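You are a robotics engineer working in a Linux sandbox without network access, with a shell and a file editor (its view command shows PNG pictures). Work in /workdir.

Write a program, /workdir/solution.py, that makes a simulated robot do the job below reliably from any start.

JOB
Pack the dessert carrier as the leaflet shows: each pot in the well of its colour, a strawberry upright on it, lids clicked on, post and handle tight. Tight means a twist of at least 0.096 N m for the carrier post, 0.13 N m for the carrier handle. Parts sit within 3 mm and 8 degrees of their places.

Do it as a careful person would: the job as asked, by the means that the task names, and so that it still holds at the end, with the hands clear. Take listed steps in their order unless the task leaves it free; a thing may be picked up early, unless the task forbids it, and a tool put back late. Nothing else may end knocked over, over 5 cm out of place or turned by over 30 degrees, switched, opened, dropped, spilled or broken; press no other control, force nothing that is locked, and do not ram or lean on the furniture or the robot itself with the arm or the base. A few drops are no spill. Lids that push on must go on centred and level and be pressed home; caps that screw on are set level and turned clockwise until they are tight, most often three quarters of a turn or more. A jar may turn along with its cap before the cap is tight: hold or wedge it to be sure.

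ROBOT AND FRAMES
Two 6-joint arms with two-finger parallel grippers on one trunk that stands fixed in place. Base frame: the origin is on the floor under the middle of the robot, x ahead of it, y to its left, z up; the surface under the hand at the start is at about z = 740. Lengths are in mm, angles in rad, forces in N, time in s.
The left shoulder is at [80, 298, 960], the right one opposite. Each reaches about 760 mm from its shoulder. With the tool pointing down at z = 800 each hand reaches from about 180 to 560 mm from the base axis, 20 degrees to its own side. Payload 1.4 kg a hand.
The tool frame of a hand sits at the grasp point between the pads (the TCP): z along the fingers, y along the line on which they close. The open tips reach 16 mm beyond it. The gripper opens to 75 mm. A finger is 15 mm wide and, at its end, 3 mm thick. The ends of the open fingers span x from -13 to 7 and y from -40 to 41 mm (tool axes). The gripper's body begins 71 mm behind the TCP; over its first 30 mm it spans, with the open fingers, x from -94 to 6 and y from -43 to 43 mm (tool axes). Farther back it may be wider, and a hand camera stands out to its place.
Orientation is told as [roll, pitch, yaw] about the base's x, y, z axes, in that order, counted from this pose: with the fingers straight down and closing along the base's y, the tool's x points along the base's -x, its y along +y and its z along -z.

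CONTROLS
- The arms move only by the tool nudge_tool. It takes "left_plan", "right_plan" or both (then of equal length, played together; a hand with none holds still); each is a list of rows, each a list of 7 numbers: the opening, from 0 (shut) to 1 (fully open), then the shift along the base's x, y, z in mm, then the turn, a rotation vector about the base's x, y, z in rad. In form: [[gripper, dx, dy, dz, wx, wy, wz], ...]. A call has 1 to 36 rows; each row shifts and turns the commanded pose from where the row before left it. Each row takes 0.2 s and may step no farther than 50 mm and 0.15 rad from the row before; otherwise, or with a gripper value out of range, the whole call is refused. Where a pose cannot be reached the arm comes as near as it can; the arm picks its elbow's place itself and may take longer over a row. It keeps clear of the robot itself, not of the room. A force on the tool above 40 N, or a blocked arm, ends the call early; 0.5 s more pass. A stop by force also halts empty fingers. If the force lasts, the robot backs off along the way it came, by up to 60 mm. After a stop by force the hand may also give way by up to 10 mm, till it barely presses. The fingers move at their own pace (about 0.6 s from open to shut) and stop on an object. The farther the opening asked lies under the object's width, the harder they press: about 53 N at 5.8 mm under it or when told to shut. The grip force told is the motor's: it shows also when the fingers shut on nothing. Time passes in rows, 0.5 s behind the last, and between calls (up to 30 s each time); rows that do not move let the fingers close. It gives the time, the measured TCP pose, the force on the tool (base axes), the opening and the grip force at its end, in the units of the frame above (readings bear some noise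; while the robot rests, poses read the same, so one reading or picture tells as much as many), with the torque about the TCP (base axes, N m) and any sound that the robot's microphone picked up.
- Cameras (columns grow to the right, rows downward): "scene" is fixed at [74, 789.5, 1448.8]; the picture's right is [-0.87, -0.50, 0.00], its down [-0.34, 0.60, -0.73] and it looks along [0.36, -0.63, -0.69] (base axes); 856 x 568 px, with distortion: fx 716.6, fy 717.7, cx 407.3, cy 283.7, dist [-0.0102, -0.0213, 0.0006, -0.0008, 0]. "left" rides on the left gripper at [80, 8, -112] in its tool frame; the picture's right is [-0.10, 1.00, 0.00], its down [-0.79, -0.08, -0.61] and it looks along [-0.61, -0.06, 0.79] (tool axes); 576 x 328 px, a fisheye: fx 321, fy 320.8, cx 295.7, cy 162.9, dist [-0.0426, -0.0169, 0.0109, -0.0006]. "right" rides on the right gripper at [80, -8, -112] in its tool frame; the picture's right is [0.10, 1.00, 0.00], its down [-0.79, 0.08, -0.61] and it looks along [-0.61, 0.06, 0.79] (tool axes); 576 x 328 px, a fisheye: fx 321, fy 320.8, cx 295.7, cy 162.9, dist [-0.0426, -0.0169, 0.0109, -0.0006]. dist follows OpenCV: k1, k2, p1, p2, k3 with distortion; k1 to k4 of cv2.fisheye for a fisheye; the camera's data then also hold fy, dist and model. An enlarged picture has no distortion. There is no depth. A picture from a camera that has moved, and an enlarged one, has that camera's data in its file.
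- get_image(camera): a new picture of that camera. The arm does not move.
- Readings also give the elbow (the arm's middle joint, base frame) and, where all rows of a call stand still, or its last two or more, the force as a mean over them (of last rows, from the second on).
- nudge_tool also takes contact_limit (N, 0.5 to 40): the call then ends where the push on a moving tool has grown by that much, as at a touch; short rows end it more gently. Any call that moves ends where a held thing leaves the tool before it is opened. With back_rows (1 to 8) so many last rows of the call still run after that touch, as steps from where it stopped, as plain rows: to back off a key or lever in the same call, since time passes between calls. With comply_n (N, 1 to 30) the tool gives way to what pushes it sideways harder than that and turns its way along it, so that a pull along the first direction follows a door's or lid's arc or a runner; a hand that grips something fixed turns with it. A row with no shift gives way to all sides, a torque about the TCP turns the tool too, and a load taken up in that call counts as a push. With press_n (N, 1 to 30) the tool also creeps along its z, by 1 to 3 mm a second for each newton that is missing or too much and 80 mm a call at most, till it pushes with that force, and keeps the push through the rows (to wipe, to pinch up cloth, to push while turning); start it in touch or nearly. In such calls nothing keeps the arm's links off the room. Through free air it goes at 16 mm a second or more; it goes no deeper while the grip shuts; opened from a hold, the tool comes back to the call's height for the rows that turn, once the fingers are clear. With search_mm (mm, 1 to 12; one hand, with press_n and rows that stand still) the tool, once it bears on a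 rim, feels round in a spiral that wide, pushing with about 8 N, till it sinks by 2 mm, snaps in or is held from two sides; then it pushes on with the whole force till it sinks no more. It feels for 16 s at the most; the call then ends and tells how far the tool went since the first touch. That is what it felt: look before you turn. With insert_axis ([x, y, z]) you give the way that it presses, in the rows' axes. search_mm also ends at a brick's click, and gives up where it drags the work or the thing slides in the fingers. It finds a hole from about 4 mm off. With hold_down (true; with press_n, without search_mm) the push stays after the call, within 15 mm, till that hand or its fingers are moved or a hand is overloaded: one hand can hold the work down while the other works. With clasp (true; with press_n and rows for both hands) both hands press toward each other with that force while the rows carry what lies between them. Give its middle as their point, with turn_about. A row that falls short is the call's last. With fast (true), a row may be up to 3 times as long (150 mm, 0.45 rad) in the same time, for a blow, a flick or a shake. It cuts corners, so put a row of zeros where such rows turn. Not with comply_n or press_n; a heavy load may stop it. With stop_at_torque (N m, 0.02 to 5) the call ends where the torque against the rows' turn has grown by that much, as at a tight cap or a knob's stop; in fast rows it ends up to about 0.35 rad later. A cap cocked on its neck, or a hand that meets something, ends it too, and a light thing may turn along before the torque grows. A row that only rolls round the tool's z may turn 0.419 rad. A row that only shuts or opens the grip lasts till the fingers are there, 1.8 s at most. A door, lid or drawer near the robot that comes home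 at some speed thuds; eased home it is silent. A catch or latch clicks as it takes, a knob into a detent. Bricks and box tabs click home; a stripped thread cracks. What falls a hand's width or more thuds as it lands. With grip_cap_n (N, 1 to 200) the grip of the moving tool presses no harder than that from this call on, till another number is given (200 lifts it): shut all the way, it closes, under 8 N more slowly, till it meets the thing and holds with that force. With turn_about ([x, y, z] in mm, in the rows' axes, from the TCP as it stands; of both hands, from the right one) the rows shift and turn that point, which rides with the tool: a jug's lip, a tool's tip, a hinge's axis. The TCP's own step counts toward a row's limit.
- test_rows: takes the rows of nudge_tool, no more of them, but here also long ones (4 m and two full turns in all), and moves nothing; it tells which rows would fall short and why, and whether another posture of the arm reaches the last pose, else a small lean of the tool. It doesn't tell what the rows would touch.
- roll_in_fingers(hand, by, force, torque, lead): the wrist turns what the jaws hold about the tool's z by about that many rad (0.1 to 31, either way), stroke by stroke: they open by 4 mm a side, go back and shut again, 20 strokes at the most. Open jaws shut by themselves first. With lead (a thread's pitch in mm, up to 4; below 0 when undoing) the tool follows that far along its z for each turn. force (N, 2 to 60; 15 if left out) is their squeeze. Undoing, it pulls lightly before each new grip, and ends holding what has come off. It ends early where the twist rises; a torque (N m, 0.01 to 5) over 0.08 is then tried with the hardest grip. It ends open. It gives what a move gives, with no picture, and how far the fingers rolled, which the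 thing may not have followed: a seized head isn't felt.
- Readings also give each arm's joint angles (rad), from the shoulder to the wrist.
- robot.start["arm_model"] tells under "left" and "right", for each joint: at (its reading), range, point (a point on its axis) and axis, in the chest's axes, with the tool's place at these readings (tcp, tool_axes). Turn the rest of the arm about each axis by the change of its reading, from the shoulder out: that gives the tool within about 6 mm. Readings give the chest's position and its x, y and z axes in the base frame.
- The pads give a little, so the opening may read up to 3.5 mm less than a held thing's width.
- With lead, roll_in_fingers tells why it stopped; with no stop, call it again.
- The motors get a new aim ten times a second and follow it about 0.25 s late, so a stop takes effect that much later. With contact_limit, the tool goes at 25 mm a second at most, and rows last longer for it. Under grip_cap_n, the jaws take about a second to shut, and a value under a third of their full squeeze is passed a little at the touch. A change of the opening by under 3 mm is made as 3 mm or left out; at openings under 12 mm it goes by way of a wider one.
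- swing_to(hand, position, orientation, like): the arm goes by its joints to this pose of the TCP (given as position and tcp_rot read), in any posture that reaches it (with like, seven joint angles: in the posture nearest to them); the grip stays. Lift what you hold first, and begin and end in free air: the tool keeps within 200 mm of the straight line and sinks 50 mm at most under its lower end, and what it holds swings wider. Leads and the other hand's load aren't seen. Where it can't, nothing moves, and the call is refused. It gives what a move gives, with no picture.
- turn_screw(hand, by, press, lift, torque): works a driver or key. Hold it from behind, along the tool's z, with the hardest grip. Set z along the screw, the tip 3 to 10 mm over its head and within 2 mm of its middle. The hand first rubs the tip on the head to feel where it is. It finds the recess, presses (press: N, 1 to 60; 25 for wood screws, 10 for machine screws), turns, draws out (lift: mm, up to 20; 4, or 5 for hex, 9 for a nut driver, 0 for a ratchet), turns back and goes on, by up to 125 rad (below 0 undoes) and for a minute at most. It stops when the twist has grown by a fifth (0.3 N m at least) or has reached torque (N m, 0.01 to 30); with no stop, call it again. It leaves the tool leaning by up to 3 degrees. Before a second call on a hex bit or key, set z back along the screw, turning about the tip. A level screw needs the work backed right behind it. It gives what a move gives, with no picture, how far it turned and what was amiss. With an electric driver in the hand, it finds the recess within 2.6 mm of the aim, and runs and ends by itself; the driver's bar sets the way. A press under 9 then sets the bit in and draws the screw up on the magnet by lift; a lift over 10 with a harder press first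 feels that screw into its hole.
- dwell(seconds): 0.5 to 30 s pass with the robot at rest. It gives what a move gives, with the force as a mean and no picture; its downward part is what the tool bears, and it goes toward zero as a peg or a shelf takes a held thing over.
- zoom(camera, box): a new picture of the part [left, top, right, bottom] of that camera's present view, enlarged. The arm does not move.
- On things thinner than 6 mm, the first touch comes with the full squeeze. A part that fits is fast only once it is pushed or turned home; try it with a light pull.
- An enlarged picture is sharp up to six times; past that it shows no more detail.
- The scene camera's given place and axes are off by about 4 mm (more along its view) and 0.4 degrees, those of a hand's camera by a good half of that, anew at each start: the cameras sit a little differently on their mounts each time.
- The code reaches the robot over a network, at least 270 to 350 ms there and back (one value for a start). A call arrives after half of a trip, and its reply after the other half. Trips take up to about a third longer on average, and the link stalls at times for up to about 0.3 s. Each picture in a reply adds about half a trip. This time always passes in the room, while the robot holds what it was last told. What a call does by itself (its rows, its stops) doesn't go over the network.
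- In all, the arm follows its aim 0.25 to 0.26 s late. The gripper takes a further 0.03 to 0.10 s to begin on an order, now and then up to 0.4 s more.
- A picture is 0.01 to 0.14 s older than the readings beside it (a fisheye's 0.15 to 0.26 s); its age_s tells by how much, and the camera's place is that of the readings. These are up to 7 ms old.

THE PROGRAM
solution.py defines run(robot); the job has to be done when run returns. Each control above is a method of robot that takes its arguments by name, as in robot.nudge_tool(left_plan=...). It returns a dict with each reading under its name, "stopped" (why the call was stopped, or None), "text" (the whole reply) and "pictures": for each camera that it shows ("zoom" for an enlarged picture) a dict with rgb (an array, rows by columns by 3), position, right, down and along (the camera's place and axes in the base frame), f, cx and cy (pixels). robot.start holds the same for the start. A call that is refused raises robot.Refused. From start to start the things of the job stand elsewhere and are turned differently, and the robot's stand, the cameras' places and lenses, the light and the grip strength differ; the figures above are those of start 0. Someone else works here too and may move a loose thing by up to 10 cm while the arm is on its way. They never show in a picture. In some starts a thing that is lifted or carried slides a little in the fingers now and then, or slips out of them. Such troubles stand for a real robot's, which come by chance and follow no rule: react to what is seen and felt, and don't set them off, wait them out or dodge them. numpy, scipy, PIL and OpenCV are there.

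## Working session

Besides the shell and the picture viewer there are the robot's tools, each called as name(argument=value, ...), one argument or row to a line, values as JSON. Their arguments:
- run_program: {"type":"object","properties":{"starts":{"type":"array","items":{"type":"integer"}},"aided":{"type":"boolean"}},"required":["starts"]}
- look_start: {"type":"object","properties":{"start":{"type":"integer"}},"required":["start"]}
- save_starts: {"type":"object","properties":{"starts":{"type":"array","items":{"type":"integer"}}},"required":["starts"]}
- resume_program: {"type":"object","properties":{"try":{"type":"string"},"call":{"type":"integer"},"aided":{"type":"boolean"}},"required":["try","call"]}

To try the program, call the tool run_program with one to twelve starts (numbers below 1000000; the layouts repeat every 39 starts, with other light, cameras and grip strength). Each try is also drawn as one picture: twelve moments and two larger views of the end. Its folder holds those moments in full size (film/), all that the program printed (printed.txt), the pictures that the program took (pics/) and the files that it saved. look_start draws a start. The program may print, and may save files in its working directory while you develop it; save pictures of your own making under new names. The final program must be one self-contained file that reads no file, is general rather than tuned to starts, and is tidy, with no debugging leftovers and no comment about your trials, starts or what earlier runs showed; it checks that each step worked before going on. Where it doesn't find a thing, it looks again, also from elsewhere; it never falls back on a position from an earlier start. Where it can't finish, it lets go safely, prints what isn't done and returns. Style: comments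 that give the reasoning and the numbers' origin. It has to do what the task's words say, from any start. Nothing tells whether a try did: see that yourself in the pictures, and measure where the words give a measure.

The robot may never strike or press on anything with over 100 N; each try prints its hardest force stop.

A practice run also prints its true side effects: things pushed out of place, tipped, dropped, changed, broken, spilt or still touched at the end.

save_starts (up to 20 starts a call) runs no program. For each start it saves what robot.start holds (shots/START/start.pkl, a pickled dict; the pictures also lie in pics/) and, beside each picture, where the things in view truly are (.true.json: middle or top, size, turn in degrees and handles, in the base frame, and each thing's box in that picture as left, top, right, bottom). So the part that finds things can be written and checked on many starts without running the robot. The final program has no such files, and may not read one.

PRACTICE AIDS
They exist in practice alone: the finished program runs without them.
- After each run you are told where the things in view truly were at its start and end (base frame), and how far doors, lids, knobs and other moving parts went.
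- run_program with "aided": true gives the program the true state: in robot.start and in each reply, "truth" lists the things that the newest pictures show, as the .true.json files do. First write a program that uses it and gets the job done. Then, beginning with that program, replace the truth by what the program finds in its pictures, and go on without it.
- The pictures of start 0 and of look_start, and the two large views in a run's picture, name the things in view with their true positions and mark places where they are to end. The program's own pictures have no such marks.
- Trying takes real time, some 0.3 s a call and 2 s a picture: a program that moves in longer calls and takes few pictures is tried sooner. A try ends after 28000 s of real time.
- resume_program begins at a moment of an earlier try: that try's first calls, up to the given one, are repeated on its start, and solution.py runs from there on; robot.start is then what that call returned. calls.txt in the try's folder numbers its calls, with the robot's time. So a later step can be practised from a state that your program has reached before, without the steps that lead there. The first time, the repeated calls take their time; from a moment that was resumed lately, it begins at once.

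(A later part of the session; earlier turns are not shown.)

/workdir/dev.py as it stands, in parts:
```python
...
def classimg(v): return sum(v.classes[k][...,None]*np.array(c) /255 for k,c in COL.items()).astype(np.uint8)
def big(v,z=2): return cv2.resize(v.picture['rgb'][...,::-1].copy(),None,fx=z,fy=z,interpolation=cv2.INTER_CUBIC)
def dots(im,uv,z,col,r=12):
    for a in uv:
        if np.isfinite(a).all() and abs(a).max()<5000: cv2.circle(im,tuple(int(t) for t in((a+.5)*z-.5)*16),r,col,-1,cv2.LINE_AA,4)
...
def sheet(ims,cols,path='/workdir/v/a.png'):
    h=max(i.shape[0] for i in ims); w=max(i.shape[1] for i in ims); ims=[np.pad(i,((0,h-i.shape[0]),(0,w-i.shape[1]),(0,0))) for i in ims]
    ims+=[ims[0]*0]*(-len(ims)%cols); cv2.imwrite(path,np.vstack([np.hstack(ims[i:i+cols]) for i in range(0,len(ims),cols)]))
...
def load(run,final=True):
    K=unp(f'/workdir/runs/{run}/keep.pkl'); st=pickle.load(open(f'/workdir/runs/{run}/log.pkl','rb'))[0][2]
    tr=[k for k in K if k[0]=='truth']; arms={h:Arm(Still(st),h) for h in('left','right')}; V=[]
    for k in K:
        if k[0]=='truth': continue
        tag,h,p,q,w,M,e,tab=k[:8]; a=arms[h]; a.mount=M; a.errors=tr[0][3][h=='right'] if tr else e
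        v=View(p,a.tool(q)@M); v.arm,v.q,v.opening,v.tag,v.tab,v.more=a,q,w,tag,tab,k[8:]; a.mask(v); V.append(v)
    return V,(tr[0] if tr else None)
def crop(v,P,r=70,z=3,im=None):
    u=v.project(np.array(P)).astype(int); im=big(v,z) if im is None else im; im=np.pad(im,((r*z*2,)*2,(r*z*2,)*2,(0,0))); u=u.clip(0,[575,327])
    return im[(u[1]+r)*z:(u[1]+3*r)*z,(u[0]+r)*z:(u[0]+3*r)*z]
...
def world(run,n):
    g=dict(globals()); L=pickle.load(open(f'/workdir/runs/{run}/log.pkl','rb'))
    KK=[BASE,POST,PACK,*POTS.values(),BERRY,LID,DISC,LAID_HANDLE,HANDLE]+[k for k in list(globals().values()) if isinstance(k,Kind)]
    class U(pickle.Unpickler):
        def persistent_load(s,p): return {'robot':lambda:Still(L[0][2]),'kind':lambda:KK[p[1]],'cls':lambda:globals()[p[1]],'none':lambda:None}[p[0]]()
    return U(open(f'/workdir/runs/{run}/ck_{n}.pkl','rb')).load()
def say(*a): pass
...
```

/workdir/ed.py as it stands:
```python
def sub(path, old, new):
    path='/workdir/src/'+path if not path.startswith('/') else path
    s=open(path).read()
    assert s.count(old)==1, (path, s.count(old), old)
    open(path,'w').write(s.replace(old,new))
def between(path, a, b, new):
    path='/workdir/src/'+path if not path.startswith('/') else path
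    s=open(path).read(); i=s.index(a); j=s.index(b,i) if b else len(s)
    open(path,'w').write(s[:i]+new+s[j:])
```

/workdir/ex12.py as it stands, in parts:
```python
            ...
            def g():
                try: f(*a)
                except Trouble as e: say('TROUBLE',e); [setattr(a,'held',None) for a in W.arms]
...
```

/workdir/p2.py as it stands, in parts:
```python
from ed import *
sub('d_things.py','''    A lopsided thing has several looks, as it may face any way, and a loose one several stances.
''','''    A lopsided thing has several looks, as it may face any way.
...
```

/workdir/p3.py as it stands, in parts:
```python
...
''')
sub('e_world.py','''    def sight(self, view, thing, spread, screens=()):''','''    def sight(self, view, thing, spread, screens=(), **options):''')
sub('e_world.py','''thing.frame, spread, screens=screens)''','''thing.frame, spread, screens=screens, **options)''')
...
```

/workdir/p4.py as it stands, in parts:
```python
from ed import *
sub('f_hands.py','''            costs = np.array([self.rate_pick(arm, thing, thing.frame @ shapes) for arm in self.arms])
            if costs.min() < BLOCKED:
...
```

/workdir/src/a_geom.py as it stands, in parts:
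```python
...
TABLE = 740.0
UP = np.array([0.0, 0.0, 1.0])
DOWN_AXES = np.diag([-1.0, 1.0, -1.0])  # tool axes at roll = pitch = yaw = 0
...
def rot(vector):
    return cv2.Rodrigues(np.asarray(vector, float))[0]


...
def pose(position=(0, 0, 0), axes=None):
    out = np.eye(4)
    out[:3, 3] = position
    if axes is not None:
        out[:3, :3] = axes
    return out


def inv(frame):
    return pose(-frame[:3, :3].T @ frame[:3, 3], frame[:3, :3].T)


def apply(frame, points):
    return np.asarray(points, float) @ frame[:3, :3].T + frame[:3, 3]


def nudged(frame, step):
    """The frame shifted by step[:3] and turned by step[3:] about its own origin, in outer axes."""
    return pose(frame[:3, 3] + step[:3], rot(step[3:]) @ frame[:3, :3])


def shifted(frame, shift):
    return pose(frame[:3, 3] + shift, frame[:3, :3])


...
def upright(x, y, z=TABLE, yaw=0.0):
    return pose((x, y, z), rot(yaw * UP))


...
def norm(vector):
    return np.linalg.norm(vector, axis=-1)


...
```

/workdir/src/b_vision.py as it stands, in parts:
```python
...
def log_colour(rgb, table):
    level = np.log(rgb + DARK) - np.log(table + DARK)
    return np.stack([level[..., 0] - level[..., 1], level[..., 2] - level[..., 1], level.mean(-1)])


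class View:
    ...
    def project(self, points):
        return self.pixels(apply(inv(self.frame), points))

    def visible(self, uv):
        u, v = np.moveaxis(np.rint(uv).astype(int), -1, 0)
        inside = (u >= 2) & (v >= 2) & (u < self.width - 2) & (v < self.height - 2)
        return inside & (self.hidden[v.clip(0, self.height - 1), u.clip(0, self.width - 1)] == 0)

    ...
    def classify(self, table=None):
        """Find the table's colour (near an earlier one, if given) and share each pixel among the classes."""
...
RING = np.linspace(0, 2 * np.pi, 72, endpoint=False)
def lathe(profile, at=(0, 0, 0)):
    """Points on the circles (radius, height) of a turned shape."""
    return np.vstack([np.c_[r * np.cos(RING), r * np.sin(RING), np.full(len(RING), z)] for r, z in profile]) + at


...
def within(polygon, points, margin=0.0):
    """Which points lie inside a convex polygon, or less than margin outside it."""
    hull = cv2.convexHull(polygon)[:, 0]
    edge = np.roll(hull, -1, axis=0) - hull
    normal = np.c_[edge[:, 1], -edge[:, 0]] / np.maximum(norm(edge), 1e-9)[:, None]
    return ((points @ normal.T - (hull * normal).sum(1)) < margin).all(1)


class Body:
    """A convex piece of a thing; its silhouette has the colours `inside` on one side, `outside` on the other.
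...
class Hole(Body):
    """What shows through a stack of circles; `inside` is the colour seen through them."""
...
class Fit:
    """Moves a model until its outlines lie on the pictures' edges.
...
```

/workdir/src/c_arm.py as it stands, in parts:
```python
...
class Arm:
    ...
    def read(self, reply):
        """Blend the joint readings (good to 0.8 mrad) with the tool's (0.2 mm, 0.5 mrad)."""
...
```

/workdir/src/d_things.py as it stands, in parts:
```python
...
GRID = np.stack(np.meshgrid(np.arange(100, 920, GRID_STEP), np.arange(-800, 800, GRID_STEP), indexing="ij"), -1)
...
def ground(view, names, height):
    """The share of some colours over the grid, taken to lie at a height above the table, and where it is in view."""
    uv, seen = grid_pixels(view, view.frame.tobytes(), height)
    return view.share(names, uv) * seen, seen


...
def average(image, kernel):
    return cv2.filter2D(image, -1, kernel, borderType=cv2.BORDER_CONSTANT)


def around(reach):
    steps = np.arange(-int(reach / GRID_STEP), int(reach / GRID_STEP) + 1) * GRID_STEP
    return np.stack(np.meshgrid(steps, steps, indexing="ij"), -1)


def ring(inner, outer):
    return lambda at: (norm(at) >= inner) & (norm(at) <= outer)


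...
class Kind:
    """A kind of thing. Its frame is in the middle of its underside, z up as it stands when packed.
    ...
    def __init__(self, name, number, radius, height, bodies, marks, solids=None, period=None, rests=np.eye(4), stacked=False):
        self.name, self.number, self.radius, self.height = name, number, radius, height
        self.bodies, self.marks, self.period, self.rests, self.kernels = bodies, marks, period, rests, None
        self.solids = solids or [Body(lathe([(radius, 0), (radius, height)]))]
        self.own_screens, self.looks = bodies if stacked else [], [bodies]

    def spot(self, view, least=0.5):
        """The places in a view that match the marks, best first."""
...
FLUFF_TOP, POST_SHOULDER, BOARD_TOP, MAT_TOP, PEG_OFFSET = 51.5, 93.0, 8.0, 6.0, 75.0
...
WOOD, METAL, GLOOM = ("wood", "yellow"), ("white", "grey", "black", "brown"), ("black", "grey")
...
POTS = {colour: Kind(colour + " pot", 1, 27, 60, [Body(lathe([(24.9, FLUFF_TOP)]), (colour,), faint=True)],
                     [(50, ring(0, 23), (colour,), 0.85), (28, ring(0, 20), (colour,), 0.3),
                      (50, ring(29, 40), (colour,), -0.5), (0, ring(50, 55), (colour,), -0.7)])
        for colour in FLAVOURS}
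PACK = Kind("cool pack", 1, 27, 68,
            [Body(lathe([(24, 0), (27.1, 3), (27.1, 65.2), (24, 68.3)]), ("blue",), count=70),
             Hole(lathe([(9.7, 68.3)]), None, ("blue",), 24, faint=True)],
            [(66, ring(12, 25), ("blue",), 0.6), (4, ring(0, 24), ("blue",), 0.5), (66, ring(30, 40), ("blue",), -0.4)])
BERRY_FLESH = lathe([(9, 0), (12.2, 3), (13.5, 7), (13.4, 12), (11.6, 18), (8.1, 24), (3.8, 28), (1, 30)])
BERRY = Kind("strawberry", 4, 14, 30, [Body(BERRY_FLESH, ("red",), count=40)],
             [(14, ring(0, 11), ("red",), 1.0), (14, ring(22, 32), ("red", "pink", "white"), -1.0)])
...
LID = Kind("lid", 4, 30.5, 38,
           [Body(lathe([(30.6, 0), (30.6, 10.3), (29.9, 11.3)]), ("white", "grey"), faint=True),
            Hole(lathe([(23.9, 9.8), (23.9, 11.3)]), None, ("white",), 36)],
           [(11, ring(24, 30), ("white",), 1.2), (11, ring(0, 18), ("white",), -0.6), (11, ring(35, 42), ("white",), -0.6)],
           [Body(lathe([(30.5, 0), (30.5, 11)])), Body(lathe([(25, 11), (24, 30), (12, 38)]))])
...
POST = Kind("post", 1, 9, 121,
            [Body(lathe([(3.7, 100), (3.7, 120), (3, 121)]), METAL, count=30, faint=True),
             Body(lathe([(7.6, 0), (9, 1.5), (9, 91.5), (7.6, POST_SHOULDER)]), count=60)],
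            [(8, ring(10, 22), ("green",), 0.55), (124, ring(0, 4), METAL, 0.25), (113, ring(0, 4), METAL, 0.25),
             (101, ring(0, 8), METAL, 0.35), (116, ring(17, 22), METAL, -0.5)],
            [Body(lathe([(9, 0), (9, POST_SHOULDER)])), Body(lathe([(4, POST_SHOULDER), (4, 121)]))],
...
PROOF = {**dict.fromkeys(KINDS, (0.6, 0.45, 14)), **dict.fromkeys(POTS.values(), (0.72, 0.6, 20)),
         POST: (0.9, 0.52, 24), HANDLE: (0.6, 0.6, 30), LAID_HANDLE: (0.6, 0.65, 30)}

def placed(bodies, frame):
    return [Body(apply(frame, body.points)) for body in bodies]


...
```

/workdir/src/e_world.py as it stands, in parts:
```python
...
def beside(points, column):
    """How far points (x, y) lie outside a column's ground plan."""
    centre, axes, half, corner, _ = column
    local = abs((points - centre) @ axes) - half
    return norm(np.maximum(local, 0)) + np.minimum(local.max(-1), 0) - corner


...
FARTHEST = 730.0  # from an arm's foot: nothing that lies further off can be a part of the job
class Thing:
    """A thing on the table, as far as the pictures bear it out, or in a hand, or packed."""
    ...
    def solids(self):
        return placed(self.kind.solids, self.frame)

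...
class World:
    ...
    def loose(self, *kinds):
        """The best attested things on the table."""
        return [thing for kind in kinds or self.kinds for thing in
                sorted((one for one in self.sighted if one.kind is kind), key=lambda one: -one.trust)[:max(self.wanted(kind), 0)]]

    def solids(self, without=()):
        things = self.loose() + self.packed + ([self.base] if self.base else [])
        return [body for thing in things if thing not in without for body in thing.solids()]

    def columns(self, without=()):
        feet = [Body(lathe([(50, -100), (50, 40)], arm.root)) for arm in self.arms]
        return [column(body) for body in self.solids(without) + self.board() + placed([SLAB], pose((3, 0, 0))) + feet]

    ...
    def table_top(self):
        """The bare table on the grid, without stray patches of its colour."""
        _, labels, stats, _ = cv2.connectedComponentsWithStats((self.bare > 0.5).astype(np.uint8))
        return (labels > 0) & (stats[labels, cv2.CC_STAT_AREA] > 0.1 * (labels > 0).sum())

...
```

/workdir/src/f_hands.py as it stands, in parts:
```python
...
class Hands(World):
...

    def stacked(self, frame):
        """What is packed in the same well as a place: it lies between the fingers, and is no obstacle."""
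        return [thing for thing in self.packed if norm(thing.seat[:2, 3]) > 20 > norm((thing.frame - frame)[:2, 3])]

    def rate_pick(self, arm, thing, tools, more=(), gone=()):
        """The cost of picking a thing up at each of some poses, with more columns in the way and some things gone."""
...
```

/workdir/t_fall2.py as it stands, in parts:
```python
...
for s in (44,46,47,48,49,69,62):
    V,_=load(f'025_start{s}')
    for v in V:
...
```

```bash
cd /workdir && cat src/b_vision.py
```

```text
# -------------------------------------------------------------------- colour

# Colours relative to the table top's, which cancels each camera's cast and exposure:
# (log R/G, log B/G, least and greatest log brightness, spread of the first two).
PALETTE = {
    "table": [(0.0, 0.0, -0.55, 0.2, 0.035)],
    "white": [(0.19, -0.15, -0.15, 0.5, 0.04)],
    "black": [(0.18, -0.11, -2.2, -0.75, 0.06)],
    "grey": [(0.15, -0.07, -0.75, -0.35, 0.04)],
    "yellow": [(0.24, -0.72, -0.55, 0.25, 0.06), (0.22, -0.52, -0.35, 0.25, 0.055)],
    "pink": [(0.48, -0.04, -0.4, 0.3, 0.05), (0.60, 0.0, -0.5, 0.1, 0.05), (0.38, -0.04, -0.3, 0.25, 0.04)],
    "purple": [(0.28, 0.18, -0.55, 0.1, 0.06), (0.42, 0.38, -0.8, -0.1, 0.07)],
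    "brown": [(0.36, -0.23, -0.75, -0.2, 0.06), (0.56, -0.36, -1.3, -0.45, 0.07)],
    "red": [(1.2, -0.12, -1.6, -0.6, 0.17)],
    "blue": [(-0.48, 0.29, -0.9, -0.1, 0.09)],
    "wood": [(0.34, -0.48, -0.4, 0.15, 0.04)],
    "green": [(-0.06, -0.29, -0.4, 0.15, 0.045)],
    "floor": [(0.68, -0.38, -0.45, 0.1, 0.06)],
}
FLAVOURS = ("yellow", "pink", "purple", "brown")
DARK = 8.0  # added before taking logarithms, so that the grain in dark pixels stays small


def log_colour(rgb, table):
    level = np.log(rgb + DARK) - np.log(table + DARK)
    return np.stack([level[..., 0] - level[..., 1], level[..., 2] - level[..., 1], level.mean(-1)])


class View:
    """A picture with its lens, its colour classes and the camera's pose (x right, y down, z along)."""

    def __init__(self, picture, frame):
        self.picture, self.frame = picture, frame
        self.rgb = picture["rgb"]
        self.height, self.width = self.rgb.shape[:2]
        self.hidden = np.zeros((self.height, self.width), np.uint8)
        self.classes, self.table = {}, None

    def pixels(self, points):
        """Where points, given in the camera's frame, appear."""
        lens, (x, y, z) = self.picture, np.moveaxis(points, -1, 0)
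        k = lens.get("dist")
        if lens.get("model") == "fisheye":
            radius = np.maximum(np.hypot(x, y), 1e-9)
            angle = np.minimum(np.arctan2(radius, z), 1.5)
            scale = angle * np.polyval([k[3], k[2], k[1], k[0], 1], angle ** 2) / radius
            u, v = x * scale, y * scale
        else:
            u, v = x / np.maximum(z, 1), y / np.maximum(z, 1)
            if k is not None:
                r2 = np.minimum(u * u + v * v, 1.5)
                scale = np.polyval([k[4], k[1], k[0], 1], r2)
                u, v = (u * scale + 2 * k[2] * u * v + k[3] * (r2 + 2 * u * u),
                        v * scale + 2 * k[3] * u * v + k[2] * (r2 + 2 * v * v))
        return np.stack([lens["cx"] + lens["f"] * u, lens["cy"] + lens.get("fy", lens["f"]) * v], -1)

    def project(self, points):
        return self.pixels(apply(inv(self.frame), points))

    def visible(self, uv):
        u, v = np.moveaxis(np.rint(uv).astype(int), -1, 0)
        inside = (u >= 2) & (v >= 2) & (u < self.width - 2) & (v < self.height - 2)
        return inside & (self.hidden[v.clip(0, self.height - 1), u.clip(0, self.width - 1)] == 0)

    def colours(self, uv):
        return np.stack([map_coordinates(self.rgb[..., c], [uv[..., 1], uv[..., 0]], float, 1, "nearest")
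                         for c in range(3)], -1)

    def classify(self, table=None):
        """Find the table's colour (near an earlier one, if given) and share each pixel among the classes."""
        smooth = cv2.GaussianBlur(self.rgb.astype(np.float32), (0, 0), 0.6)
        few = smooth[::3, ::3][self.hidden[::3, ::3] == 0]
        if table is None:  # the table is the commonest colour that is bluer than it is red
            blue = few[(few[:, 2] > 1.06 * few[:, 0]) & (few[:, 2] < 1.8 * few[:, 0]) & (few[:, 1] > few[:, 0])
                       & (few[:, 1] > 60)]
            table = np.median(blue if len(blue) > 50 else few, axis=0)
        for spread in (0.08, 0.05):
            u, v, level = log_colour(few, table)
            same = few[(np.hypot(u, v) < spread) & (abs(level) < 0.5)]
            if len(same) > 400:
                same = same[same[:, 1] >= np.percentile(same[:, 1], 25)]  # without the shadows
                table = np.median(same, axis=0)
        self.table, colour = table, log_colour(smooth, table).astype(np.float32)
        scores = {}
        for name, kinds in PALETTE.items():
            best = np.full(self.hidden.shape, 1e3, np.float32)
            for u, v, low, high, spread in kinds:
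                shades = [(u, v, low, high)]
                for level in np.arange(high, low, -0.1):  # bright shades are clipped in overexposed pictures
                    rgb = (table + DARK) * np.exp(np.array([u, 0, v]) - (u + v) / 3 + level) - DARK
                    if rgb.max() > 255 and (rgb.min() < 215 or name in ("table", "white")):
                        clipped = log_colour(np.minimum(rgb, 255), table)
                        shades.append((*clipped, clipped[2]))
                for a, b, low, high in np.float32(shades):
                    hue = ((colour[0] - a) ** 2 + (colour[1] - b) ** 2) / np.float32(spread ** 2)
                    best = np.minimum(best, hue + 100 * (colour[2] - colour[2].clip(low, high)) ** 2)
            scores[name] = 1 / (1 + best / 4) ** 4
        total = sum(scores.values()) + 1e-4
        self.classes = {name: (255 * score / total).astype(np.uint8) for name, score in scores.items()}
        return self

    def share(self, names, uv):
        """How far the colour at some pixels is one of the named ones, from 0 to 1."""
        image, maps = sum(self.classes[name] for name in names), uv.reshape(-1, *uv.shape[-2:]).astype(np.float32)
        return cv2.remap(image, maps, None, cv2.INTER_LINEAR).reshape(uv.shape[:-1]) / np.float32(255)


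# ------------------------------------------------------------------ outlines

RING = np.linspace(0, 2 * np.pi, 72, endpoint=False)


def lathe(profile, at=(0, 0, 0)):
    """Points on the circles (radius, height) of a turned shape."""
    return np.vstack([np.c_[r * np.cos(RING), r * np.sin(RING), np.full(len(RING), z)] for r, z in profile]) + at


def rounded_box(half, radius, at):
    arc = np.linspace(0, np.pi / 2, 4)
    corner = np.array([[np.cos(a) * np.cos(b), np.cos(a) * np.sin(b), np.sin(a)] for a in arc for b in arc])
    corner = corner * radius + np.array(half) - radius
    return np.vstack([corner * sign for sign in itertools.product((1, -1), repeat=3)]) + at


def seen_from(eye, points, target):
    """Pinhole picture of points from eye, looking at target; its axes are right-handed like a camera's."""
    along = (target - eye) / norm(target - eye)
    right = np.cross([0.31, 0.9, 0.13], along)
    right /= norm(right)
    rays = points - eye
    flat = np.c_[rays @ right, rays @ np.cross(along, right)]
    return (1000 * flat / np.maximum(rays @ along, 1)[:, None]).astype(np.float32)


def within(polygon, points, margin=0.0):
    """Which points lie inside a convex polygon, or less than margin outside it."""
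    hull = cv2.convexHull(polygon)[:, 0]
    edge = np.roll(hull, -1, axis=0) - hull
    normal = np.c_[edge[:, 1], -edge[:, 0]] / np.maximum(norm(edge), 1e-9)[:, None]
    return ((points @ normal.T - (hull * normal).sum(1)) < margin).all(1)


class Body:
    """A convex piece of a thing; its silhouette has the colours `inside` on one side, `outside` on the other.

    Where it is `faint`, a mere step in shade counts as an edge too, if less. With no colours
    given, it is a mirror that looks darker than what lies behind it.
    """

    def __init__(self, points, inside=None, outside=None, count=60, faint=False):
        self.points, self.inside, self.outside, self.count, self.faint = points, inside, outside, count, faint

    def outline(self, eye):
        """Points on the silhouette and directions along it (clockwise in the picture)."""
        flat = seen_from(eye, self.points, self.points.mean(0))
        first = cv2.convexHull(flat, returnPoints=False)[:, 0]
        second = np.roll(first, -1)
        length = norm(flat[second] - flat[first])
        ends = np.cumsum(length)
        marks = (np.arange(self.count) + 0.5) * ends[-1] / self.count
        k = np.searchsorted(ends, marks)
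        step = self.points[second[k]] - self.points[first[k]]
        return self.points[second[k]] - step * ((ends[k] - marks) / length[k])[:, None], step

    def covers(self, eye, points, margin=8.0):
        target = self.points.mean(0)
        return within(seen_from(eye, self.points, target), seen_from(eye, points, target), margin)


class Hole(Body):
    """What shows through a stack of circles; `inside` is the colour seen through them."""

    def outline(self, eye):
        circles = self.points.reshape(-1, len(RING), 3)
        flat = seen_from(eye, self.points, self.points.mean(0)).reshape(len(circles), -1, 2)
        points, steps = [], []
        for k, circle in enumerate(circles):
            keep = np.arange(len(RING)) % max(1, len(RING) // self.count) == 0
            for other in set(range(len(circles))) - {k}:
                keep &= within(flat[other], flat[k])
            turn = np.sign(cv2.contourArea(flat[k], oriented=True))
            points.append(circle[keep])
            steps.append(turn * (np.roll(circle, -1, axis=0) - np.roll(circle, 1, axis=0))[keep])
        return np.vstack(points), np.vstack(steps)


def find_edges(view, uv, normal, body, reach):
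    """Along each outward normal: the offset of the step between the body's colours, and how clear it is."""
    pace = 0.5 if reach < 10 else 1.0
    side = int(round(2.0 / pace))
    offsets = np.arange(-reach - 3, reach + 3 + pace / 2, pace)
    line = uv[:, None] + normal[:, None] * offsets[None, :, None]
    along = normal[:, None, ::-1] * [-1, 1]
    lines = np.stack([line - along, line, line + along])
    colours = view.colours(lines).mean(0)
    if body.inside or body.outside:
        inner = view.share(body.inside, lines).mean(0) if body.inside else None
        outer = view.share(body.outside, lines).mean(0) if body.outside else None
        inner, outer = 1 - outer if inner is None else inner, 1 - inner if outer is None else outer
        if body.faint:
            inner, outer = (inner, np.maximum(outer, 0.4)) if body.inside else (np.maximum(inner, 0.4), outer)
        step = np.roll(inner, side, axis=1) * np.roll(outer, -side, axis=1)
    else:
        level = np.log(colours.mean(-1) + DARK)
        step = np.clip(5 * (np.roll(level, -side, axis=1) - np.roll(level, side, axis=1)), 0, 1)
    change = gaussian_filter1d(colours, 0.6 / pace, axis=1, order=1) / pace
    slope = norm(change) / view.table.mean()
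    score = step * np.minimum(slope, 0.08) * np.exp(-0.5 * (offsets / reach) ** 2) * (abs(offsets) <= reach)
    row, k = np.arange(len(uv)), score.argmax(1).clip(3, len(offsets) - 4)
    clear = step[row, k] * (slope[row, k] > 0.02)
    # The edge lies where the colour changes fastest from the one side's to the other's.
    far = (k + 2 * side).clip(0, len(offsets) - 1), (k - 2 * side).clip(0, len(offsets) - 1)
    rate = (change * (colours[row, far[0]] - colours[row, far[1]])[:, None]).sum(-1)
    for _ in range(side + 1):
        k = (k + np.argmax([rate[row, k - 1], rate[row, k], rate[row, k + 1]], axis=0) - 1).clip(1, len(offsets) - 2)
    before, peak, after = rate[row, k - 1], rate[row, k], rate[row, k + 1]
    found = offsets[k] + pace * np.clip(0.5 * (before - after) / np.minimum(before - 2 * peak + after, -1e-6), -1, 1)
    return found, clear * view.visible(uv + normal * found[:, None])


class Fit:
    """Moves a model until its outlines lie on the pictures' edges.

    place(x) lists (view, the thing's pose in the camera's frame, bodies, screens); screens are
    bodies in the thing's frame that hide what lies behind them. x stays near zero within `spread`.
    """

    def __init__(self, place, spread, reaches=(10, 5, 3, 2)):
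        self.place, self.x, spread = place, np.zeros(len(spread)), np.array(spread, float)
        self.support, self.count, self.score, self.cover = 0.0, 0, -np.inf, np.diag(spread ** 2)
        for reach in reaches:
            self.measure(reach)
            if sum(len(seen[1]) for seen in self.seen) < 6:
                return
            clear = np.concatenate([seen[4] for seen in self.seen])
            for scale in (reach / 2, reach / 4, max(0.5, reach / 6)):
                miss = self.misses(self.x)
                slopes = np.stack([(self.misses(self.x + 1e-3 * d) - miss) * 1e3 for d in np.diag(spread)], 1)
                # Neighbouring edge points err alike, so each counts as if it were good to 1.5 px only.
                weight = clear / (1 + (miss / scale) ** 2) ** 2 / 1.5 ** 2
                normal = slopes.T * weight @ slopes + np.eye(len(spread))
                self.x -= spread * np.linalg.solve(normal, slopes.T @ (weight * miss) + self.x / spread)
        self.cover = np.linalg.inv(normal) * np.outer(spread, spread)
        miss = self.misses(self.x)
        self.count = int((abs(miss) < 1.3).sum())
        self.support = self.count / max(self.expected, 1)
        # For weighing rival fits: close edges count for it, missing ones and a far stray from the start against it.
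        self.score = np.exp(-miss ** 2 / 2).sum() - 0.3 * self.expected - 0.3 * ((self.x / spread) ** 2).sum()

    def measure(self, reach):
        self.seen, self.expected = [], 0
        for index, (view, frame, bodies, screens) in enumerate(self.place(self.x)):
            eye = inv(frame)[:3, 3]
            for body in bodies:
                points, steps = body.outline(eye)
                if not len(points):
                    continue
                uv = view.pixels(apply(frame, points))
                along = view.pixels(apply(frame, points + 0.01 * steps / norm(steps)[:, None])) - uv
                normal = along[:, ::-1] * [1, -1] / np.maximum(norm(along), 1e-9)[:, None]
                keep = view.visible(uv)
                for screen in screens:
                    if screen is not body:
                        keep &= ~screen.covers(eye, points)
                self.expected += keep.sum()
                if keep.any():
                    points, uv, normal = points[keep], uv[keep], normal[keep]
                    found, clear = find_edges(view, uv, normal, body, reach)
                    good = clear > 0.25
                    self.seen.append((index, points[good], (uv + normal * found[:, None])[good], normal[good],
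                                      clear[good]))

    def misses(self, x):
        placed = self.place(x)
        return np.concatenate([((placed[i][0].pixels(apply(placed[i][1], points)) - uv) * normal).sum(1)
                               for i, points, uv, normal, _ in self.seen])
```

```bash
cd /workdir && cat t_fall2.py; python3 - <<'E'
exec(open('dev.py').read())
for s in (44,46,47,48,49,69,62):
    V,_=load(f'025_start{s}'); c={}
    for v in V:
        if 'close' in v.tag:
            t=v.more[0]; c.setdefault((t['name'][:12].replace(' ','_'),*map(int,t['centre']),int(t['tilt']),int(t['yaw'])),[]).append(1)
    print(s,sum('again' in v.tag for v in V),[(*k,len(n)) for k,n in c.items()],sorted(int(f[3:-4]) for f in os.listdir(f'runs/025_start{s}') if f[:3]=='ck_')[-4:])
print(t)
E
```

```text
exec(open('dev.py').read())
ims=[]; pat=sys.argv[1]
for s in (44,46,47,48,49,69,62):
    V,_=load(f'025_start{s}')
    for v in V:
        if ' close ' in v.tag and any(p in v.tag for p in pat.split('|')):
            t=v.more[0]; c=crop(v,t['centre'],int(sys.argv[2]),2).copy()
            if len(sys.argv)>4: v.classify(v.tab); c=np.vstack([c,crop(v,t['centre'],int(sys.argv[2]),2,cv2.resize(classimg(v),None,fx=2,fy=2))])
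            cv2.putText(c,f"{s} {v.tag[:3]} {t['tilt']}",(3,15),0,.5,(0,0,255),1); ims.append(c)
print(len(ims)); sheet(ims,int(sys.argv[3]))
44 14 [('small_strawb', 479, 345, 751, 126, -98, 3), ('chocolate_fl', 752, 324, 767, 90, -103, 3), ('small_strawb', 415, 430, 750, 121, -86, 3), ('small_strawb', 299, 314, 750, 121, -93, 2), ('cool_pack', 609, 133, 767, 90, -5, 3), ('dome_lid', 385, -402, 759, 180, 149, 3), ('dome_lid', 326, -218, 759, 180, -170, 2)] [140, 153, 183, 223]
46 14 [('small_strawb', 231, 446, 750, 124, -135, 2), ('cool_pack', 439, 220, 767, 90, 124, 3), ('dome_lid', 609, -16, 759, 180, -52, 3), ('carrier_post', 200, -129, 749, 90, -60, 2)] [144, 158, 188, 210]
47 14 [('small_strawb', 347, 132, 753, 91, 81, 3), ('small_strawb', 216, 215, 752, 101, 25, 2), ('cool_pack', 499, 336, 767, 90, 33, 3), ('dome_lid', 313, -287, 759, 180, 51, 2), ('carrier_post', 255, -204, 749, 90, -137, 2)] [171, 184, 215, 241]
48 14 [('strawberry_f', 623, 393, 767, 90, -68, 3), ('small_strawb', 267, 126, 759, 94, 7, 2), ('small_strawb', 478, 111, 753, 94, 40, 3), ('cool_pack', 380, -51, 794, 81, 151, 3)] [142, 154, 185, 209]
49 14 [('lemon_fluff_', 237, 52, 794, 52, 12, 3), ('small_strawb', 317, -6, 771, 61, 179, 3), ('cool_pack', 380, 406, 767, 90, -123, 3), ('dome_lid', 425, -181, 759, 180, -55, 3)] [139, 153, 184, 212]
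69 14 [('dome_lid', 319, -499, 759, 180, -52, 3), ('carrier_post', 211, -195, 749, 90, 110, 2)] [145, 157, 188, 198]
62 14 [('strawberry_f', 366, 368, 767, 90, -156, 3), ('small_strawb', 511, 470, 753, 94, -128, 3), ('small_strawb', 382, 252, 753, 91, -113, 3), ('chocolate_fl', 433, 180, 767, 90, 89, 3), ('small_strawb', 551, 116, 750, 128, 102, 3), ('cool_pack', 284, 514, 767, 90, 124, 3), ('dome_lid', 434, -73, 766, 109, -128, 3), ('carrier_post', 360, 76, 764, 90, -51, 3)] [148, 160, 191, 242]
{'name': 'carrier post', 'centre': [360.0, 76.0, 764.0], 'size': [18.0, 18.0, 121.0], 'yaw': -51.0, 'tilt': 90, 'foot_top_z': [752.0, 776.0]}
```

```bash
cd /workdir && python3 - <<'E'
exec(open('dev.py').read())
ims=[]
for s,pats in ((62,('fluff','small','lid','post')),(49,('fluff','lid')),(47,('post',)),(44,('lid','choc'))):
    V,_=load(f'025_start{s}'); seen={}
    for v in V:
        if ' close ' in v.tag and any(p in v.tag for p in pats):
            t=v.more[0]; k=tuple(t['centre']); seen[k]=seen.get(k,0)+1
            if seen[k]==2 and len(ims)<28:
                v.classify(v.tab); ims+=[crop(v,t['centre'],50,2).copy(),crop(v,t['centre'],50,2,cv2.resize(classimg(v),None,fx=2,fy=2))]
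sheet(ims,7+1)
E
```

```text
(no output)
```

View /workdir/v/a.png

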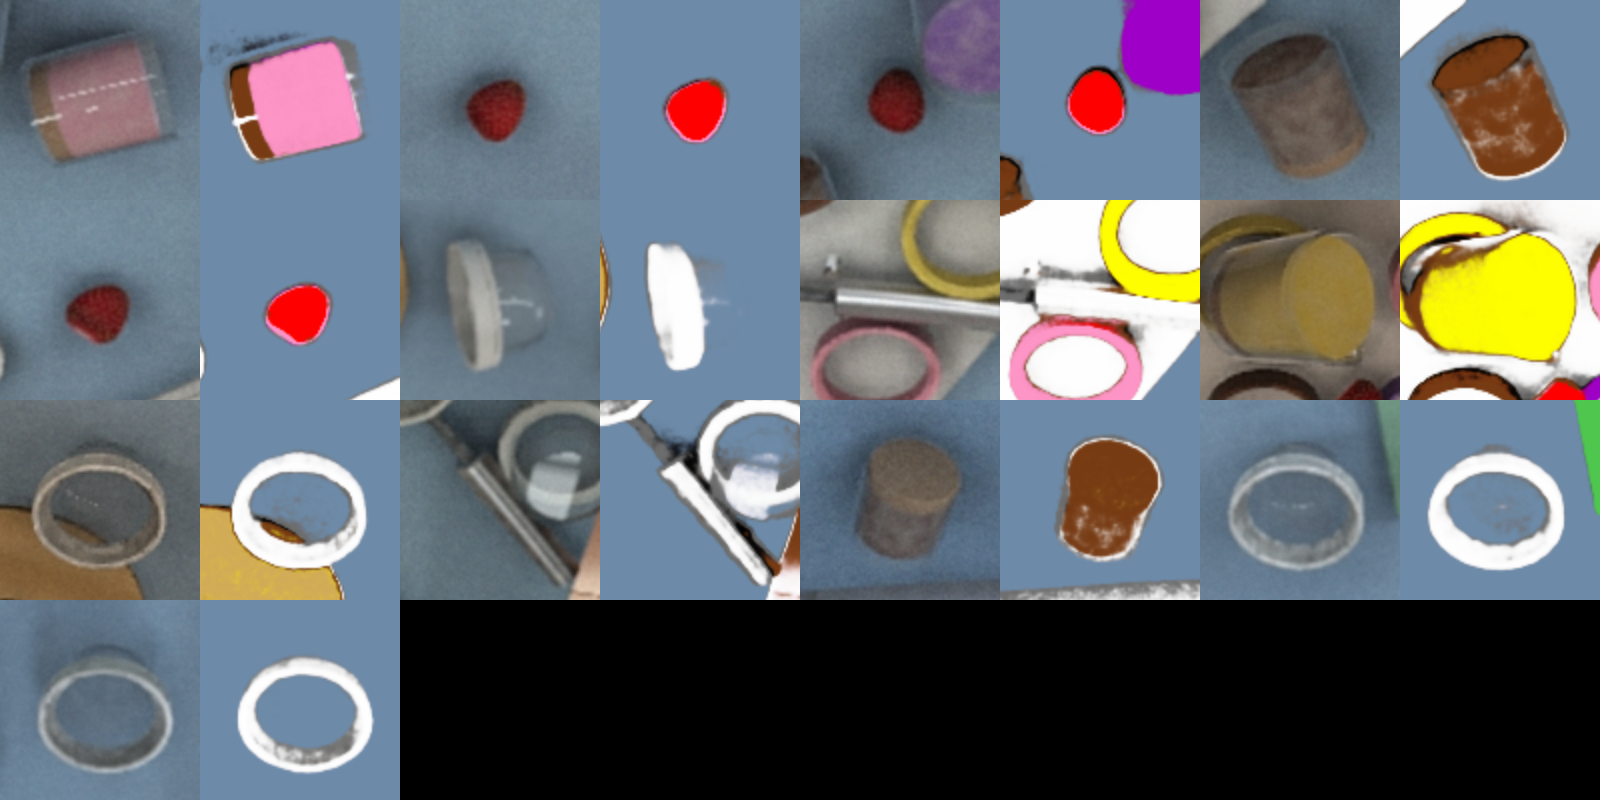

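```bash
cd /workdir && python3 - <<'E'
from ed import *
sub('d_things.py','''        self.own_screens, self.looks = bodies if stacked else [], [bodies]
''','''        self.own_screens, self.looks = bodies if stacked else [], [bodies]
        self.upright, self.lying = self, np.eye(4)  # for a fallen thing: its kind proper, and that one's frame in this one's
''')
sub('d_things.py','''def placed(bodies, frame):
    return [Body(apply(frame, body.points)) for body in bodies]
''','''class Fall(NamedTuple):
    """What there is to know of a kind of thing that has fallen over, in mm and degrees."""
    colour: str
    bodies: list
    middle: float  # of its coloured part, along its axis; it is gripped there
    width: float
    patch: float   # the radius of that part
    tilts: tuple   # at which it comes to rest, first that on its side
    rights: int    # let go at up to this tilt, it surely falls back upright


FALLS = {**{kind: Fall(colour, [Body(lathe([(24.9, 2), (24.9, FLUFF_TOP)]), tuple({colour, "brown"}))], 27, 54, 28, (90, 50, 0, 180), 10)
            for colour, kind in POTS.items()},
         PACK: Fall("blue", PACK.bodies[:1], 34, 54, 32, (90, 50, 0), 5),
         BERRY: Fall("red", [Body(BERRY_FLESH, ("red", "pink"), count=40)], 12, 27, 14, (95, 125, 60, 0), 20),
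         LID: Fall("white", [LID.bodies[0], Hole(lathe([(27.6, 0), (23.9, 9.8), (23.9, 11.3)]), None, ("white",), 36)],
                   5.6, 61, 32, (109, 0, 180), 40),
         POST: Fall("white", [POST.bodies[0], Body(POST.bodies[1].points, METAL, faint=True)], 47, 18, 46, (90, 0), 0)}


def placed(bodies, frame):
    return [type(body)(apply(frame, body.points), body.inside, body.outside, body.count, body.faint) for body in bodies]


@functools.cache
def tilted(kind, degrees):
    """The kind of a thing whose top has tipped toward +x; its frame is level, and under the place to grip it."""
    lying = pose(axes=rot([0, np.radians(degrees), 0])) @ pose(-UP * FALLS[kind].middle)
    points = np.vstack([body.points for body in placed(kind.solids if kind is not BERRY else kind.bodies, lying)])
    lying = shifted(lying, -UP * points[:, 2].min())
    fallen = Kind(kind.name, 1, norm(points[:, :2]).max(), np.ptp(points[:, 2]), placed(FALLS[kind].bodies, lying), [],
                  placed(kind.solids, lying), 2 * np.pi if degrees < 180 else None, stacked=kind is POST)
    fallen.upright, fallen.lying, PROOF[fallen] = kind, lying, (0, 0.4, 14)
    return fallen
''')
open('src/e_world.py','a').write('''
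    # -- fallen things

    def strays(self, kind, views, heights):
        """Where some views agree on a patch of a kind's colour that nothing on the map accounts for: (score, point), best first."""
        fall = FALLS[kind]
        alike = [one for one in self.loose() + self.packed if one.kind in FALLS and FALLS[one.kind].colour == fall.colour]
        for view in views:
            view.classes["stray"] = view.classes[fall.colour].copy()
            for body in (body for one in alike + [self.base] * (fall.colour == "white") for body in one.solids()):
                outline = view.project(body.outline(view.frame[:3, 3])[0])
                if view.visible(outline).any():
                    cv2.fillPoly(view.classes["stray"], [np.rint(outline).astype(np.int32)], 0)
                    cv2.polylines(view.classes["stray"], [np.rint(outline).astype(np.int32)], True, 0, 7)
        inner, outer = (ring(*radii)(around(fall.patch + 20)).astype(np.float32)
                        for radii in ((0, fall.patch), (fall.patch + 8, fall.patch + 20)))
        scores = []
        for height in heights:
            share, seen = np.sum([ground(view, ("stray",), height) for view in views], 0)
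            scores.append(average(share / np.maximum(seen, 1.5), inner / inner.sum() - outer / outer.sum()))
        on_table = within(GRID[self.table_top()].astype(np.float32), GRID.reshape(-1, 2), 10).reshape(GRID.shape[:2])
        near = np.min([norm(GRID - arm.root[:2]) for arm in self.arms], 0) < FARTHEST
        scores, found = np.array(scores) * (on_table & near & (self.scenery > 0)), []
        while len(found) < 6 and scores.max() > 0.04:
            level, *cell = np.unravel_index(scores.argmax(), scores.shape)
            found.append((scores.max(), np.r_[GRID[tuple(cell)], TABLE + heights[level]]))
            scores[:, norm(GRID - GRID[tuple(cell)]) < fall.patch + 30] = 0
        return found

    def fit_any_way(self, kind, views, point):
        """The thing of a kind that some views show round a point, however it lies; None if they show none."""
        fall, fits = FALLS[kind], []
        screens = [self.screens(view, point, fall.patch, [self.base, *self.stacked(pose(point))]) for view in views]
        for tilt in fall.tilts:
            for yaw in RING[::3 if kind is POST else 6 if tilt % 180 else len(RING)]:
                centre = pose(point, rot(yaw * UP) @ rot([0, np.radians(tilt), 0]))

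                def own(x, shift=0.0):
                    return shifted(nudged(centre, x[:6]), shift) @ pose(-UP * fall.middle)

                hiding = [placed(bodies, inv(own(np.zeros(6)))) + fall.bodies * (kind is POST) for bodies in screens]
                # Each view may be a millimetre or two adrift of the others.
                fit = Fit(lambda x: [(view, inv(view.frame) @ own(x, x[6 + 3 * k:9 + 3 * k]), fall.bodies, hiding[k])
                                     for k, view in enumerate(views)], [8] * 3 + [0.25] * 3 + [1.2] * 3 * len(views), (16, 8, 4, 2))
                fit.frame = own(fit.x)
                if kind in POTS.values() and self.upside_down(views, fit.frame):
                    fit.frame = fit.frame @ pose(UP * (2 + FLUFF_TOP), DOWN_AXES)
                fit.thing = self.resting(kind, fit.frame)
                fits += [fit] * (fit.thing is not None)
        fit = max(fits, key=lambda one: one.score, default=None)
        say("anyway", kind.name, point, fit and (round(fit.support, 2), fit.count, fit.frame[:3, 2], fit.thing.frame[:3, 3]))  # DEV
        self.dev_fits = fits  # DEV
        return fit.thing if fit and fit.support > 0.45 and fit.count > 40 else None

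    @staticmethod
    def upside_down(views, frame):
        """Whether a pot's biscuit base, the end that differs more from its middle, is at the top of a frame."""
        outward, colours = lathe([(1, 0)]) @ frame[:3, :3].T, []
        for view in views:
            eye = view.frame[:3, 3] - frame[:3, 3]
            uv = view.project(apply(frame, lathe([(24.9, z) for z in (6, 27, 47)]))).reshape(3, -1, 2)
            facing = (outward @ eye > 0.35 * norm(eye)) & view.visible(uv).all(0)
            colours.append(log_colour(view.colours(uv[:, facing]), view.table))
        low, middle, high = np.median(np.concatenate(colours, -1), -1).T * [1, 1, 0.3]
        return norm(high - middle) > norm(low - middle)

    def resting(self, kind, frame):
        """A thing whose own frame has any tilt, as a level one of the fitting kind; None if nothing bears it up there."""
        axis, middle = frame[:3, 2] * (np.sign(frame[2, 2]) if kind is PACK else 1), apply(frame, UP * FALLS[kind].middle)
        degrees = round(np.degrees(np.arccos(axis[2].clip(-1, 1))))
        degrees = 0 if degrees < (30 if kind is BERRY else 7) else 180 if degrees > 168 else degrees
        fallen = tilted(kind, degrees)
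        height = middle[2] - apply(fallen.lying, UP * FALLS[kind].middle)[2] - TABLE
        tops = [one[4] - TABLE for one in self.columns() if one[4] < 830 and beside(middle[:2], one) < fallen.radius]
        if not -6 < height < max([MAT_TOP] + tops) + 5:
            return None
        level = upright(*middle[:2], TABLE + height * (height > 3.5), np.arctan2(axis[1], axis[0]))
        return Thing(fallen if degrees else kind, level, 2)
''')
s=open('src/e_world.py').read().replace('\n\n\n    # -- fallen','\n\n    # -- fallen'); open('src/e_world.py','w').write(s)
# move stacked into World
old='''    def stacked(self, frame):
        """What is packed in the same well as a place: it lies between the fingers, and is no obstacle."""
        return [thing for thing in self.packed if norm(thing.seat[:2, 3]) > 20 > norm((thing.frame - frame)[:2, 3])]

'''
sub('f_hands.py',old,'')
sub('e_world.py','    def columns(self, without=()):',old+'    def columns(self, without=()):')
E
cat > t_rec.py <<'E'
exec(open('dev.py').read())
NAME={'small':BERRY,'cool':PACK,'dome':LID,'carrier':POST,'chocolate':POTS['brown'],'lemon':POTS['yellow'],'strawberry':POTS['pink'],'blueberry':POTS['purple']}
def cases(s):
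    run=f'025_start{s}'; V,_=load(run); cks=sorted(int(f[3:-4]) for f in os.listdir('runs/'+run) if f[:3]=='ck_'); W=world(run,cks[-1]); C={}
    for v in V:
        if ' close ' in v.tag or 'again' in v.tag: v.classify(v.tab)
        if ' close ' in v.tag: C.setdefault(tuple(v.more[0]['centre']),[]).append(v)
    return W,[v for v in V if 'again' in v.tag],C
if __name__=='__main__':
  ims=[]
  for s in map(int,sys.argv[2:]):
    W,A,C=cases(s)
    for c,vs in C.items():
        t=vs[0].more[0]; K=NAME[t['name'].split()[0]]; c=np.array(c)
        if sys.argv[1]!='all' and not any(w in K.name for w in sys.argv[1].split('|')): continue
        t0=time.time(); S=W.strays(K,A,(15,30,45)); r=[i for i,(_,p) in enumerate(S) if norm((p-c)[:2])<45]
        S2=[x for x in W.strays(K,vs,range(8,90,8)) if norm((x[1]-c)[:2])<80]
        th=W.fit_any_way(K,vs,S2[0][1]) if S2 else None
        f=max(W.dev_fits,key=lambda f:f.score,default=None) if S2 else None
        rival=f and max([g.score for g in W.dev_fits if g.frame[:3,2]@f.frame[:3,2]<.7 and (K is not PACK or g.frame[:3,2]@f.frame[:3,2]>-.7)],default=-99)
        print(s,K.name[:6],c.astype(int),t['tilt'],'rank',r[:1],np.round([x[0] for x in S[:4]],2),'pt',S2 and (S2[0][1]-c).astype(int),
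          f and f"sup {f.support:.2f} n {f.count} sc {f.score:.0f}/{rival:.0f} tilt {np.degrees(np.arccos(f.frame[2,2])):.0f} d {(apply(f.frame,UP*K.height/2)-c).astype(int)} z {f.thing.frame[2,3]-TABLE:.0f}",'' if th else 'NONE',f'{time.time()-t0:.0f}s',flush=True)
        if f:
            v=vs[len(vs)//2]; im=big(v,2)
            for b in FALLS[K].bodies: dots(im,v.project(apply(f.frame,b.outline(apply(inv(f.frame),v.frame[:3,3]))[0])),2,(0,255,0))
            dots(im,v.project(apply(f.frame,[UP*K.height])),2,(0,0,255),50); ims.append(crop(v,c,48,2,im))
  sheet(ims,8,f'v/r{sys.argv[2]}.png')
E
(python3 t_rec.py all 44 46 47 > v/p1.txt 2>&1 &); python3 t_rec.py all 62 48 49 69 > v/p2.txt 2>&1; sleep 5; cat v/p1.txt v/p2.txt | sed 's/  */ /g'
```

```text
44 strawb [479 345 751] 126 rank [0] [0.83 0.83 0.67 0.51] pt [-3 -1 5] sup 0.90 n 108 sc 61/43 tilt 123 d [-2 -1 1] z 0 4s
44 brown [752 324 767] 90 rank [0] [0.7 0.5 0.42 0.4 ] pt [-12 4 -3] sup 0.81 n 146 sc 81/17 tilt 92 d [0 0 0] z 0 4s
44 strawb [415 430 750] 121 rank [1] [0.83 0.83 0.67 0.51] pt [-3 2 -2] sup 0.88 n 106 sc 59/53 tilt 121 d [-2 -1 0] z 0 4s
44 strawb [299 314 750] 121 rank [] [0.83 0.83 0.67 0.51] pt [69 38 70] None NONE 2s
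44 cool p [609 133 767] 90 rank [0] [0.72 0.23 0.11] pt [-13 -1 21] sup 0.97 n 203 sc 123/2 tilt 91 d [-1 0 0] z 0 2s
44 lid [ 385 -402 759] 180 rank [3] [0.49 0.46 0.45 0.44] pt [-1 -2 13] sup 0.82 n 230 sc 135/20 tilt 180 d [-2 0 0] z 0 2s
44 lid [ 326 -218 759] 180 rank [1] [0.49 0.46 0.45 0.44] pt [] None NONE 1s
46 strawb [231 446 750] 124 rank [0] [0.82 0.67 0.52 0.38] pt [-3 2 -2] sup 0.94 n 75 sc 44/34 tilt 121 d [-3 -2 -1] z 0 2s
46 cool p [439 220 767] 90 rank [0] [0.73 0.25] pt [ 1 4 13] sup 0.94 n 167 sc 104/4 tilt 90 d [-2 0 0] z 0 3s
46 lid [609 -16 759] 180 rank [] [0.48 0.46 0.4 0.3 ] pt [ 31 -52 29] sup 0.30 n 81 sc -7/-11 tilt 166 d [ 36 -40 8] z 6 NONE 4s
46 post [ 200 -129 749] 90 rank [] [0.56 0.45 0.36 0.33] pt [ 4 41 79] None NONE 5s
47 strawb [347 132 753] 91 rank [] [0.86 0.66 0.46 0.36] pt [] None NONE 1s
47 strawb [216 215 752] 101 rank [0] [0.86 0.66 0.46 0.36] pt [0 1 4] sup 0.59 n 38 sc 16/16 tilt 91 d [-4 0 0] z 0 NONE 2s
47 cool p [499 336 767] 90 rank [0] [0.79 0.12] pt [-7 -4 13] sup 0.98 n 188 sc 119/-26 tilt 90 d [-3 1 -2] z 0 2s
47 lid [ 313 -287 759] 180 rank [4] [0.49 0.46 0.41 0.38] pt [-1 3 13] sup 0.77 n 143 sc 82/19 tilt 179 d [0 0 0] z 0 1s
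47 post [ 255 -204 749] 90 rank [] [0.58 0.43 0.41 0.34] pt [-35 20 79] None NONE 4s
62 pink p [366 368 767] 90 rank [0] [0.87 0.45 0.27 0.19] pt [-6 4 5] sup 0.87 n 156 sc 88/21 tilt 91 d [-1 0 1] z 0 3s
62 strawb [511 470 753] 94 rank [0] [0.88 0.84 0.68 0.54] pt [ 1 -2 3] sup 0.94 n 113 sc 62/48 tilt 101 d [0 0 2] z 0 4s
62 strawb [382 252 753] 91 rank [] [0.88 0.84 0.68 0.54] pt [] None NONE 1s
62 brown [433 180 767] 90 rank [0] [0.8 0.54 0.42 0.34] pt [7 0 5] sup 0.74 n 134 sc 69/-2 tilt 91 d [-1 0 1] z 0 3s
62 strawb [551 116 750] 128 rank [1] [0.88 0.84 0.68 0.54] pt [ 1 -4 6] sup 0.94 n 113 sc 68/48 tilt 119 d [0 0 4] z 0 3s
62 cool p [284 514 767] 90 rank [0] [0.74 0.22] pt [ 4 2 13] sup 0.97 n 204 sc 127/-24 tilt 90 d [-1 0 1] z 0 2s
62 lid [434 -73 766] 109 rank [2] [0.48 0.47 0.46 0.45] pt [ 6 -7 6] sup 0.65 n 150 sc 79/20 tilt 109 d [-1 -1 0] z 0 2s
62 post [360 76 764] 90 rank [] [0.55 0.46 0.41 0.38] pt [] None NONE 1s
48 pink p [623 393 767] 90 rank [0] [0.65 0.36 0.24 0.15] pt [9 7 5] sup 0.64 n 116 sc 57/23 tilt 86 d [-1 2 2] z 0 4s
48 strawb [267 126 759] 94 rank [0] [0.89 0.77 0.61 0.46] pt [-3 2 -3] sup 0.91 n 73 sc 38/29 tilt 121 d [ 0 -2 0] z 7 4s
48 strawb [478 111 753] 94 rank [1] [0.89 0.77 0.61 0.46] pt [-2 1 -5] sup 0.96 n 110 sc 62/55 tilt 103 d [ 0 0 -2] z 0 4s
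48 cool p [380 -51 794] 81 rank [0] [0.65 0.21 0.21] pt [ 0 -1 10] sup 0.96 n 202 sc 129/0 tilt 99 d [-1 -2 1] z 23 3s
49 yellow [237 52 794] 52 rank [0] [0.75 0.21 0.19 0.08] pt [3 0 2] sup 0.62 n 112 sc 57/11 tilt 51 d [-2 -1 0] z 14 3s
49 strawb [317 -6 771] 61 rank [0] [0.9 0.77 0.65 0.52] pt [-5 -2 1] sup 0.80 n 96 sc 50/42 tilt 60 d [-2 0 1] z 16 3s
49 cool p [380 406 767] 90 rank [0] [0.8] pt [-4 -6 13] sup 0.99 n 208 sc 134/-1 tilt 90 d [-1 -1 -1] z 0 2s
49 lid [ 425 -181 759] 180 rank [2] [0.48 0.48 0.44 0.43] pt [-1 -3 13] sup 0.70 n 195 sc 111/27 tilt 179 d [-1 -1 -1] z 0 3s
69 lid [ 319 -499 759] 180 rank [3] [0.51 0.47 0.44 0.41] pt [-3 -1 21] sup 0.69 n 190 sc 102/10 tilt 179 d [-2 -1 3] z 0 3s
69 post [ 211 -195 749] 90 rank [] [0.57 0.45 0.4 0.34] pt [13 7 -1] sup 0.67 n 89 sc 41/10 tilt 91 d [-1 0 -1] z 0 4s
```

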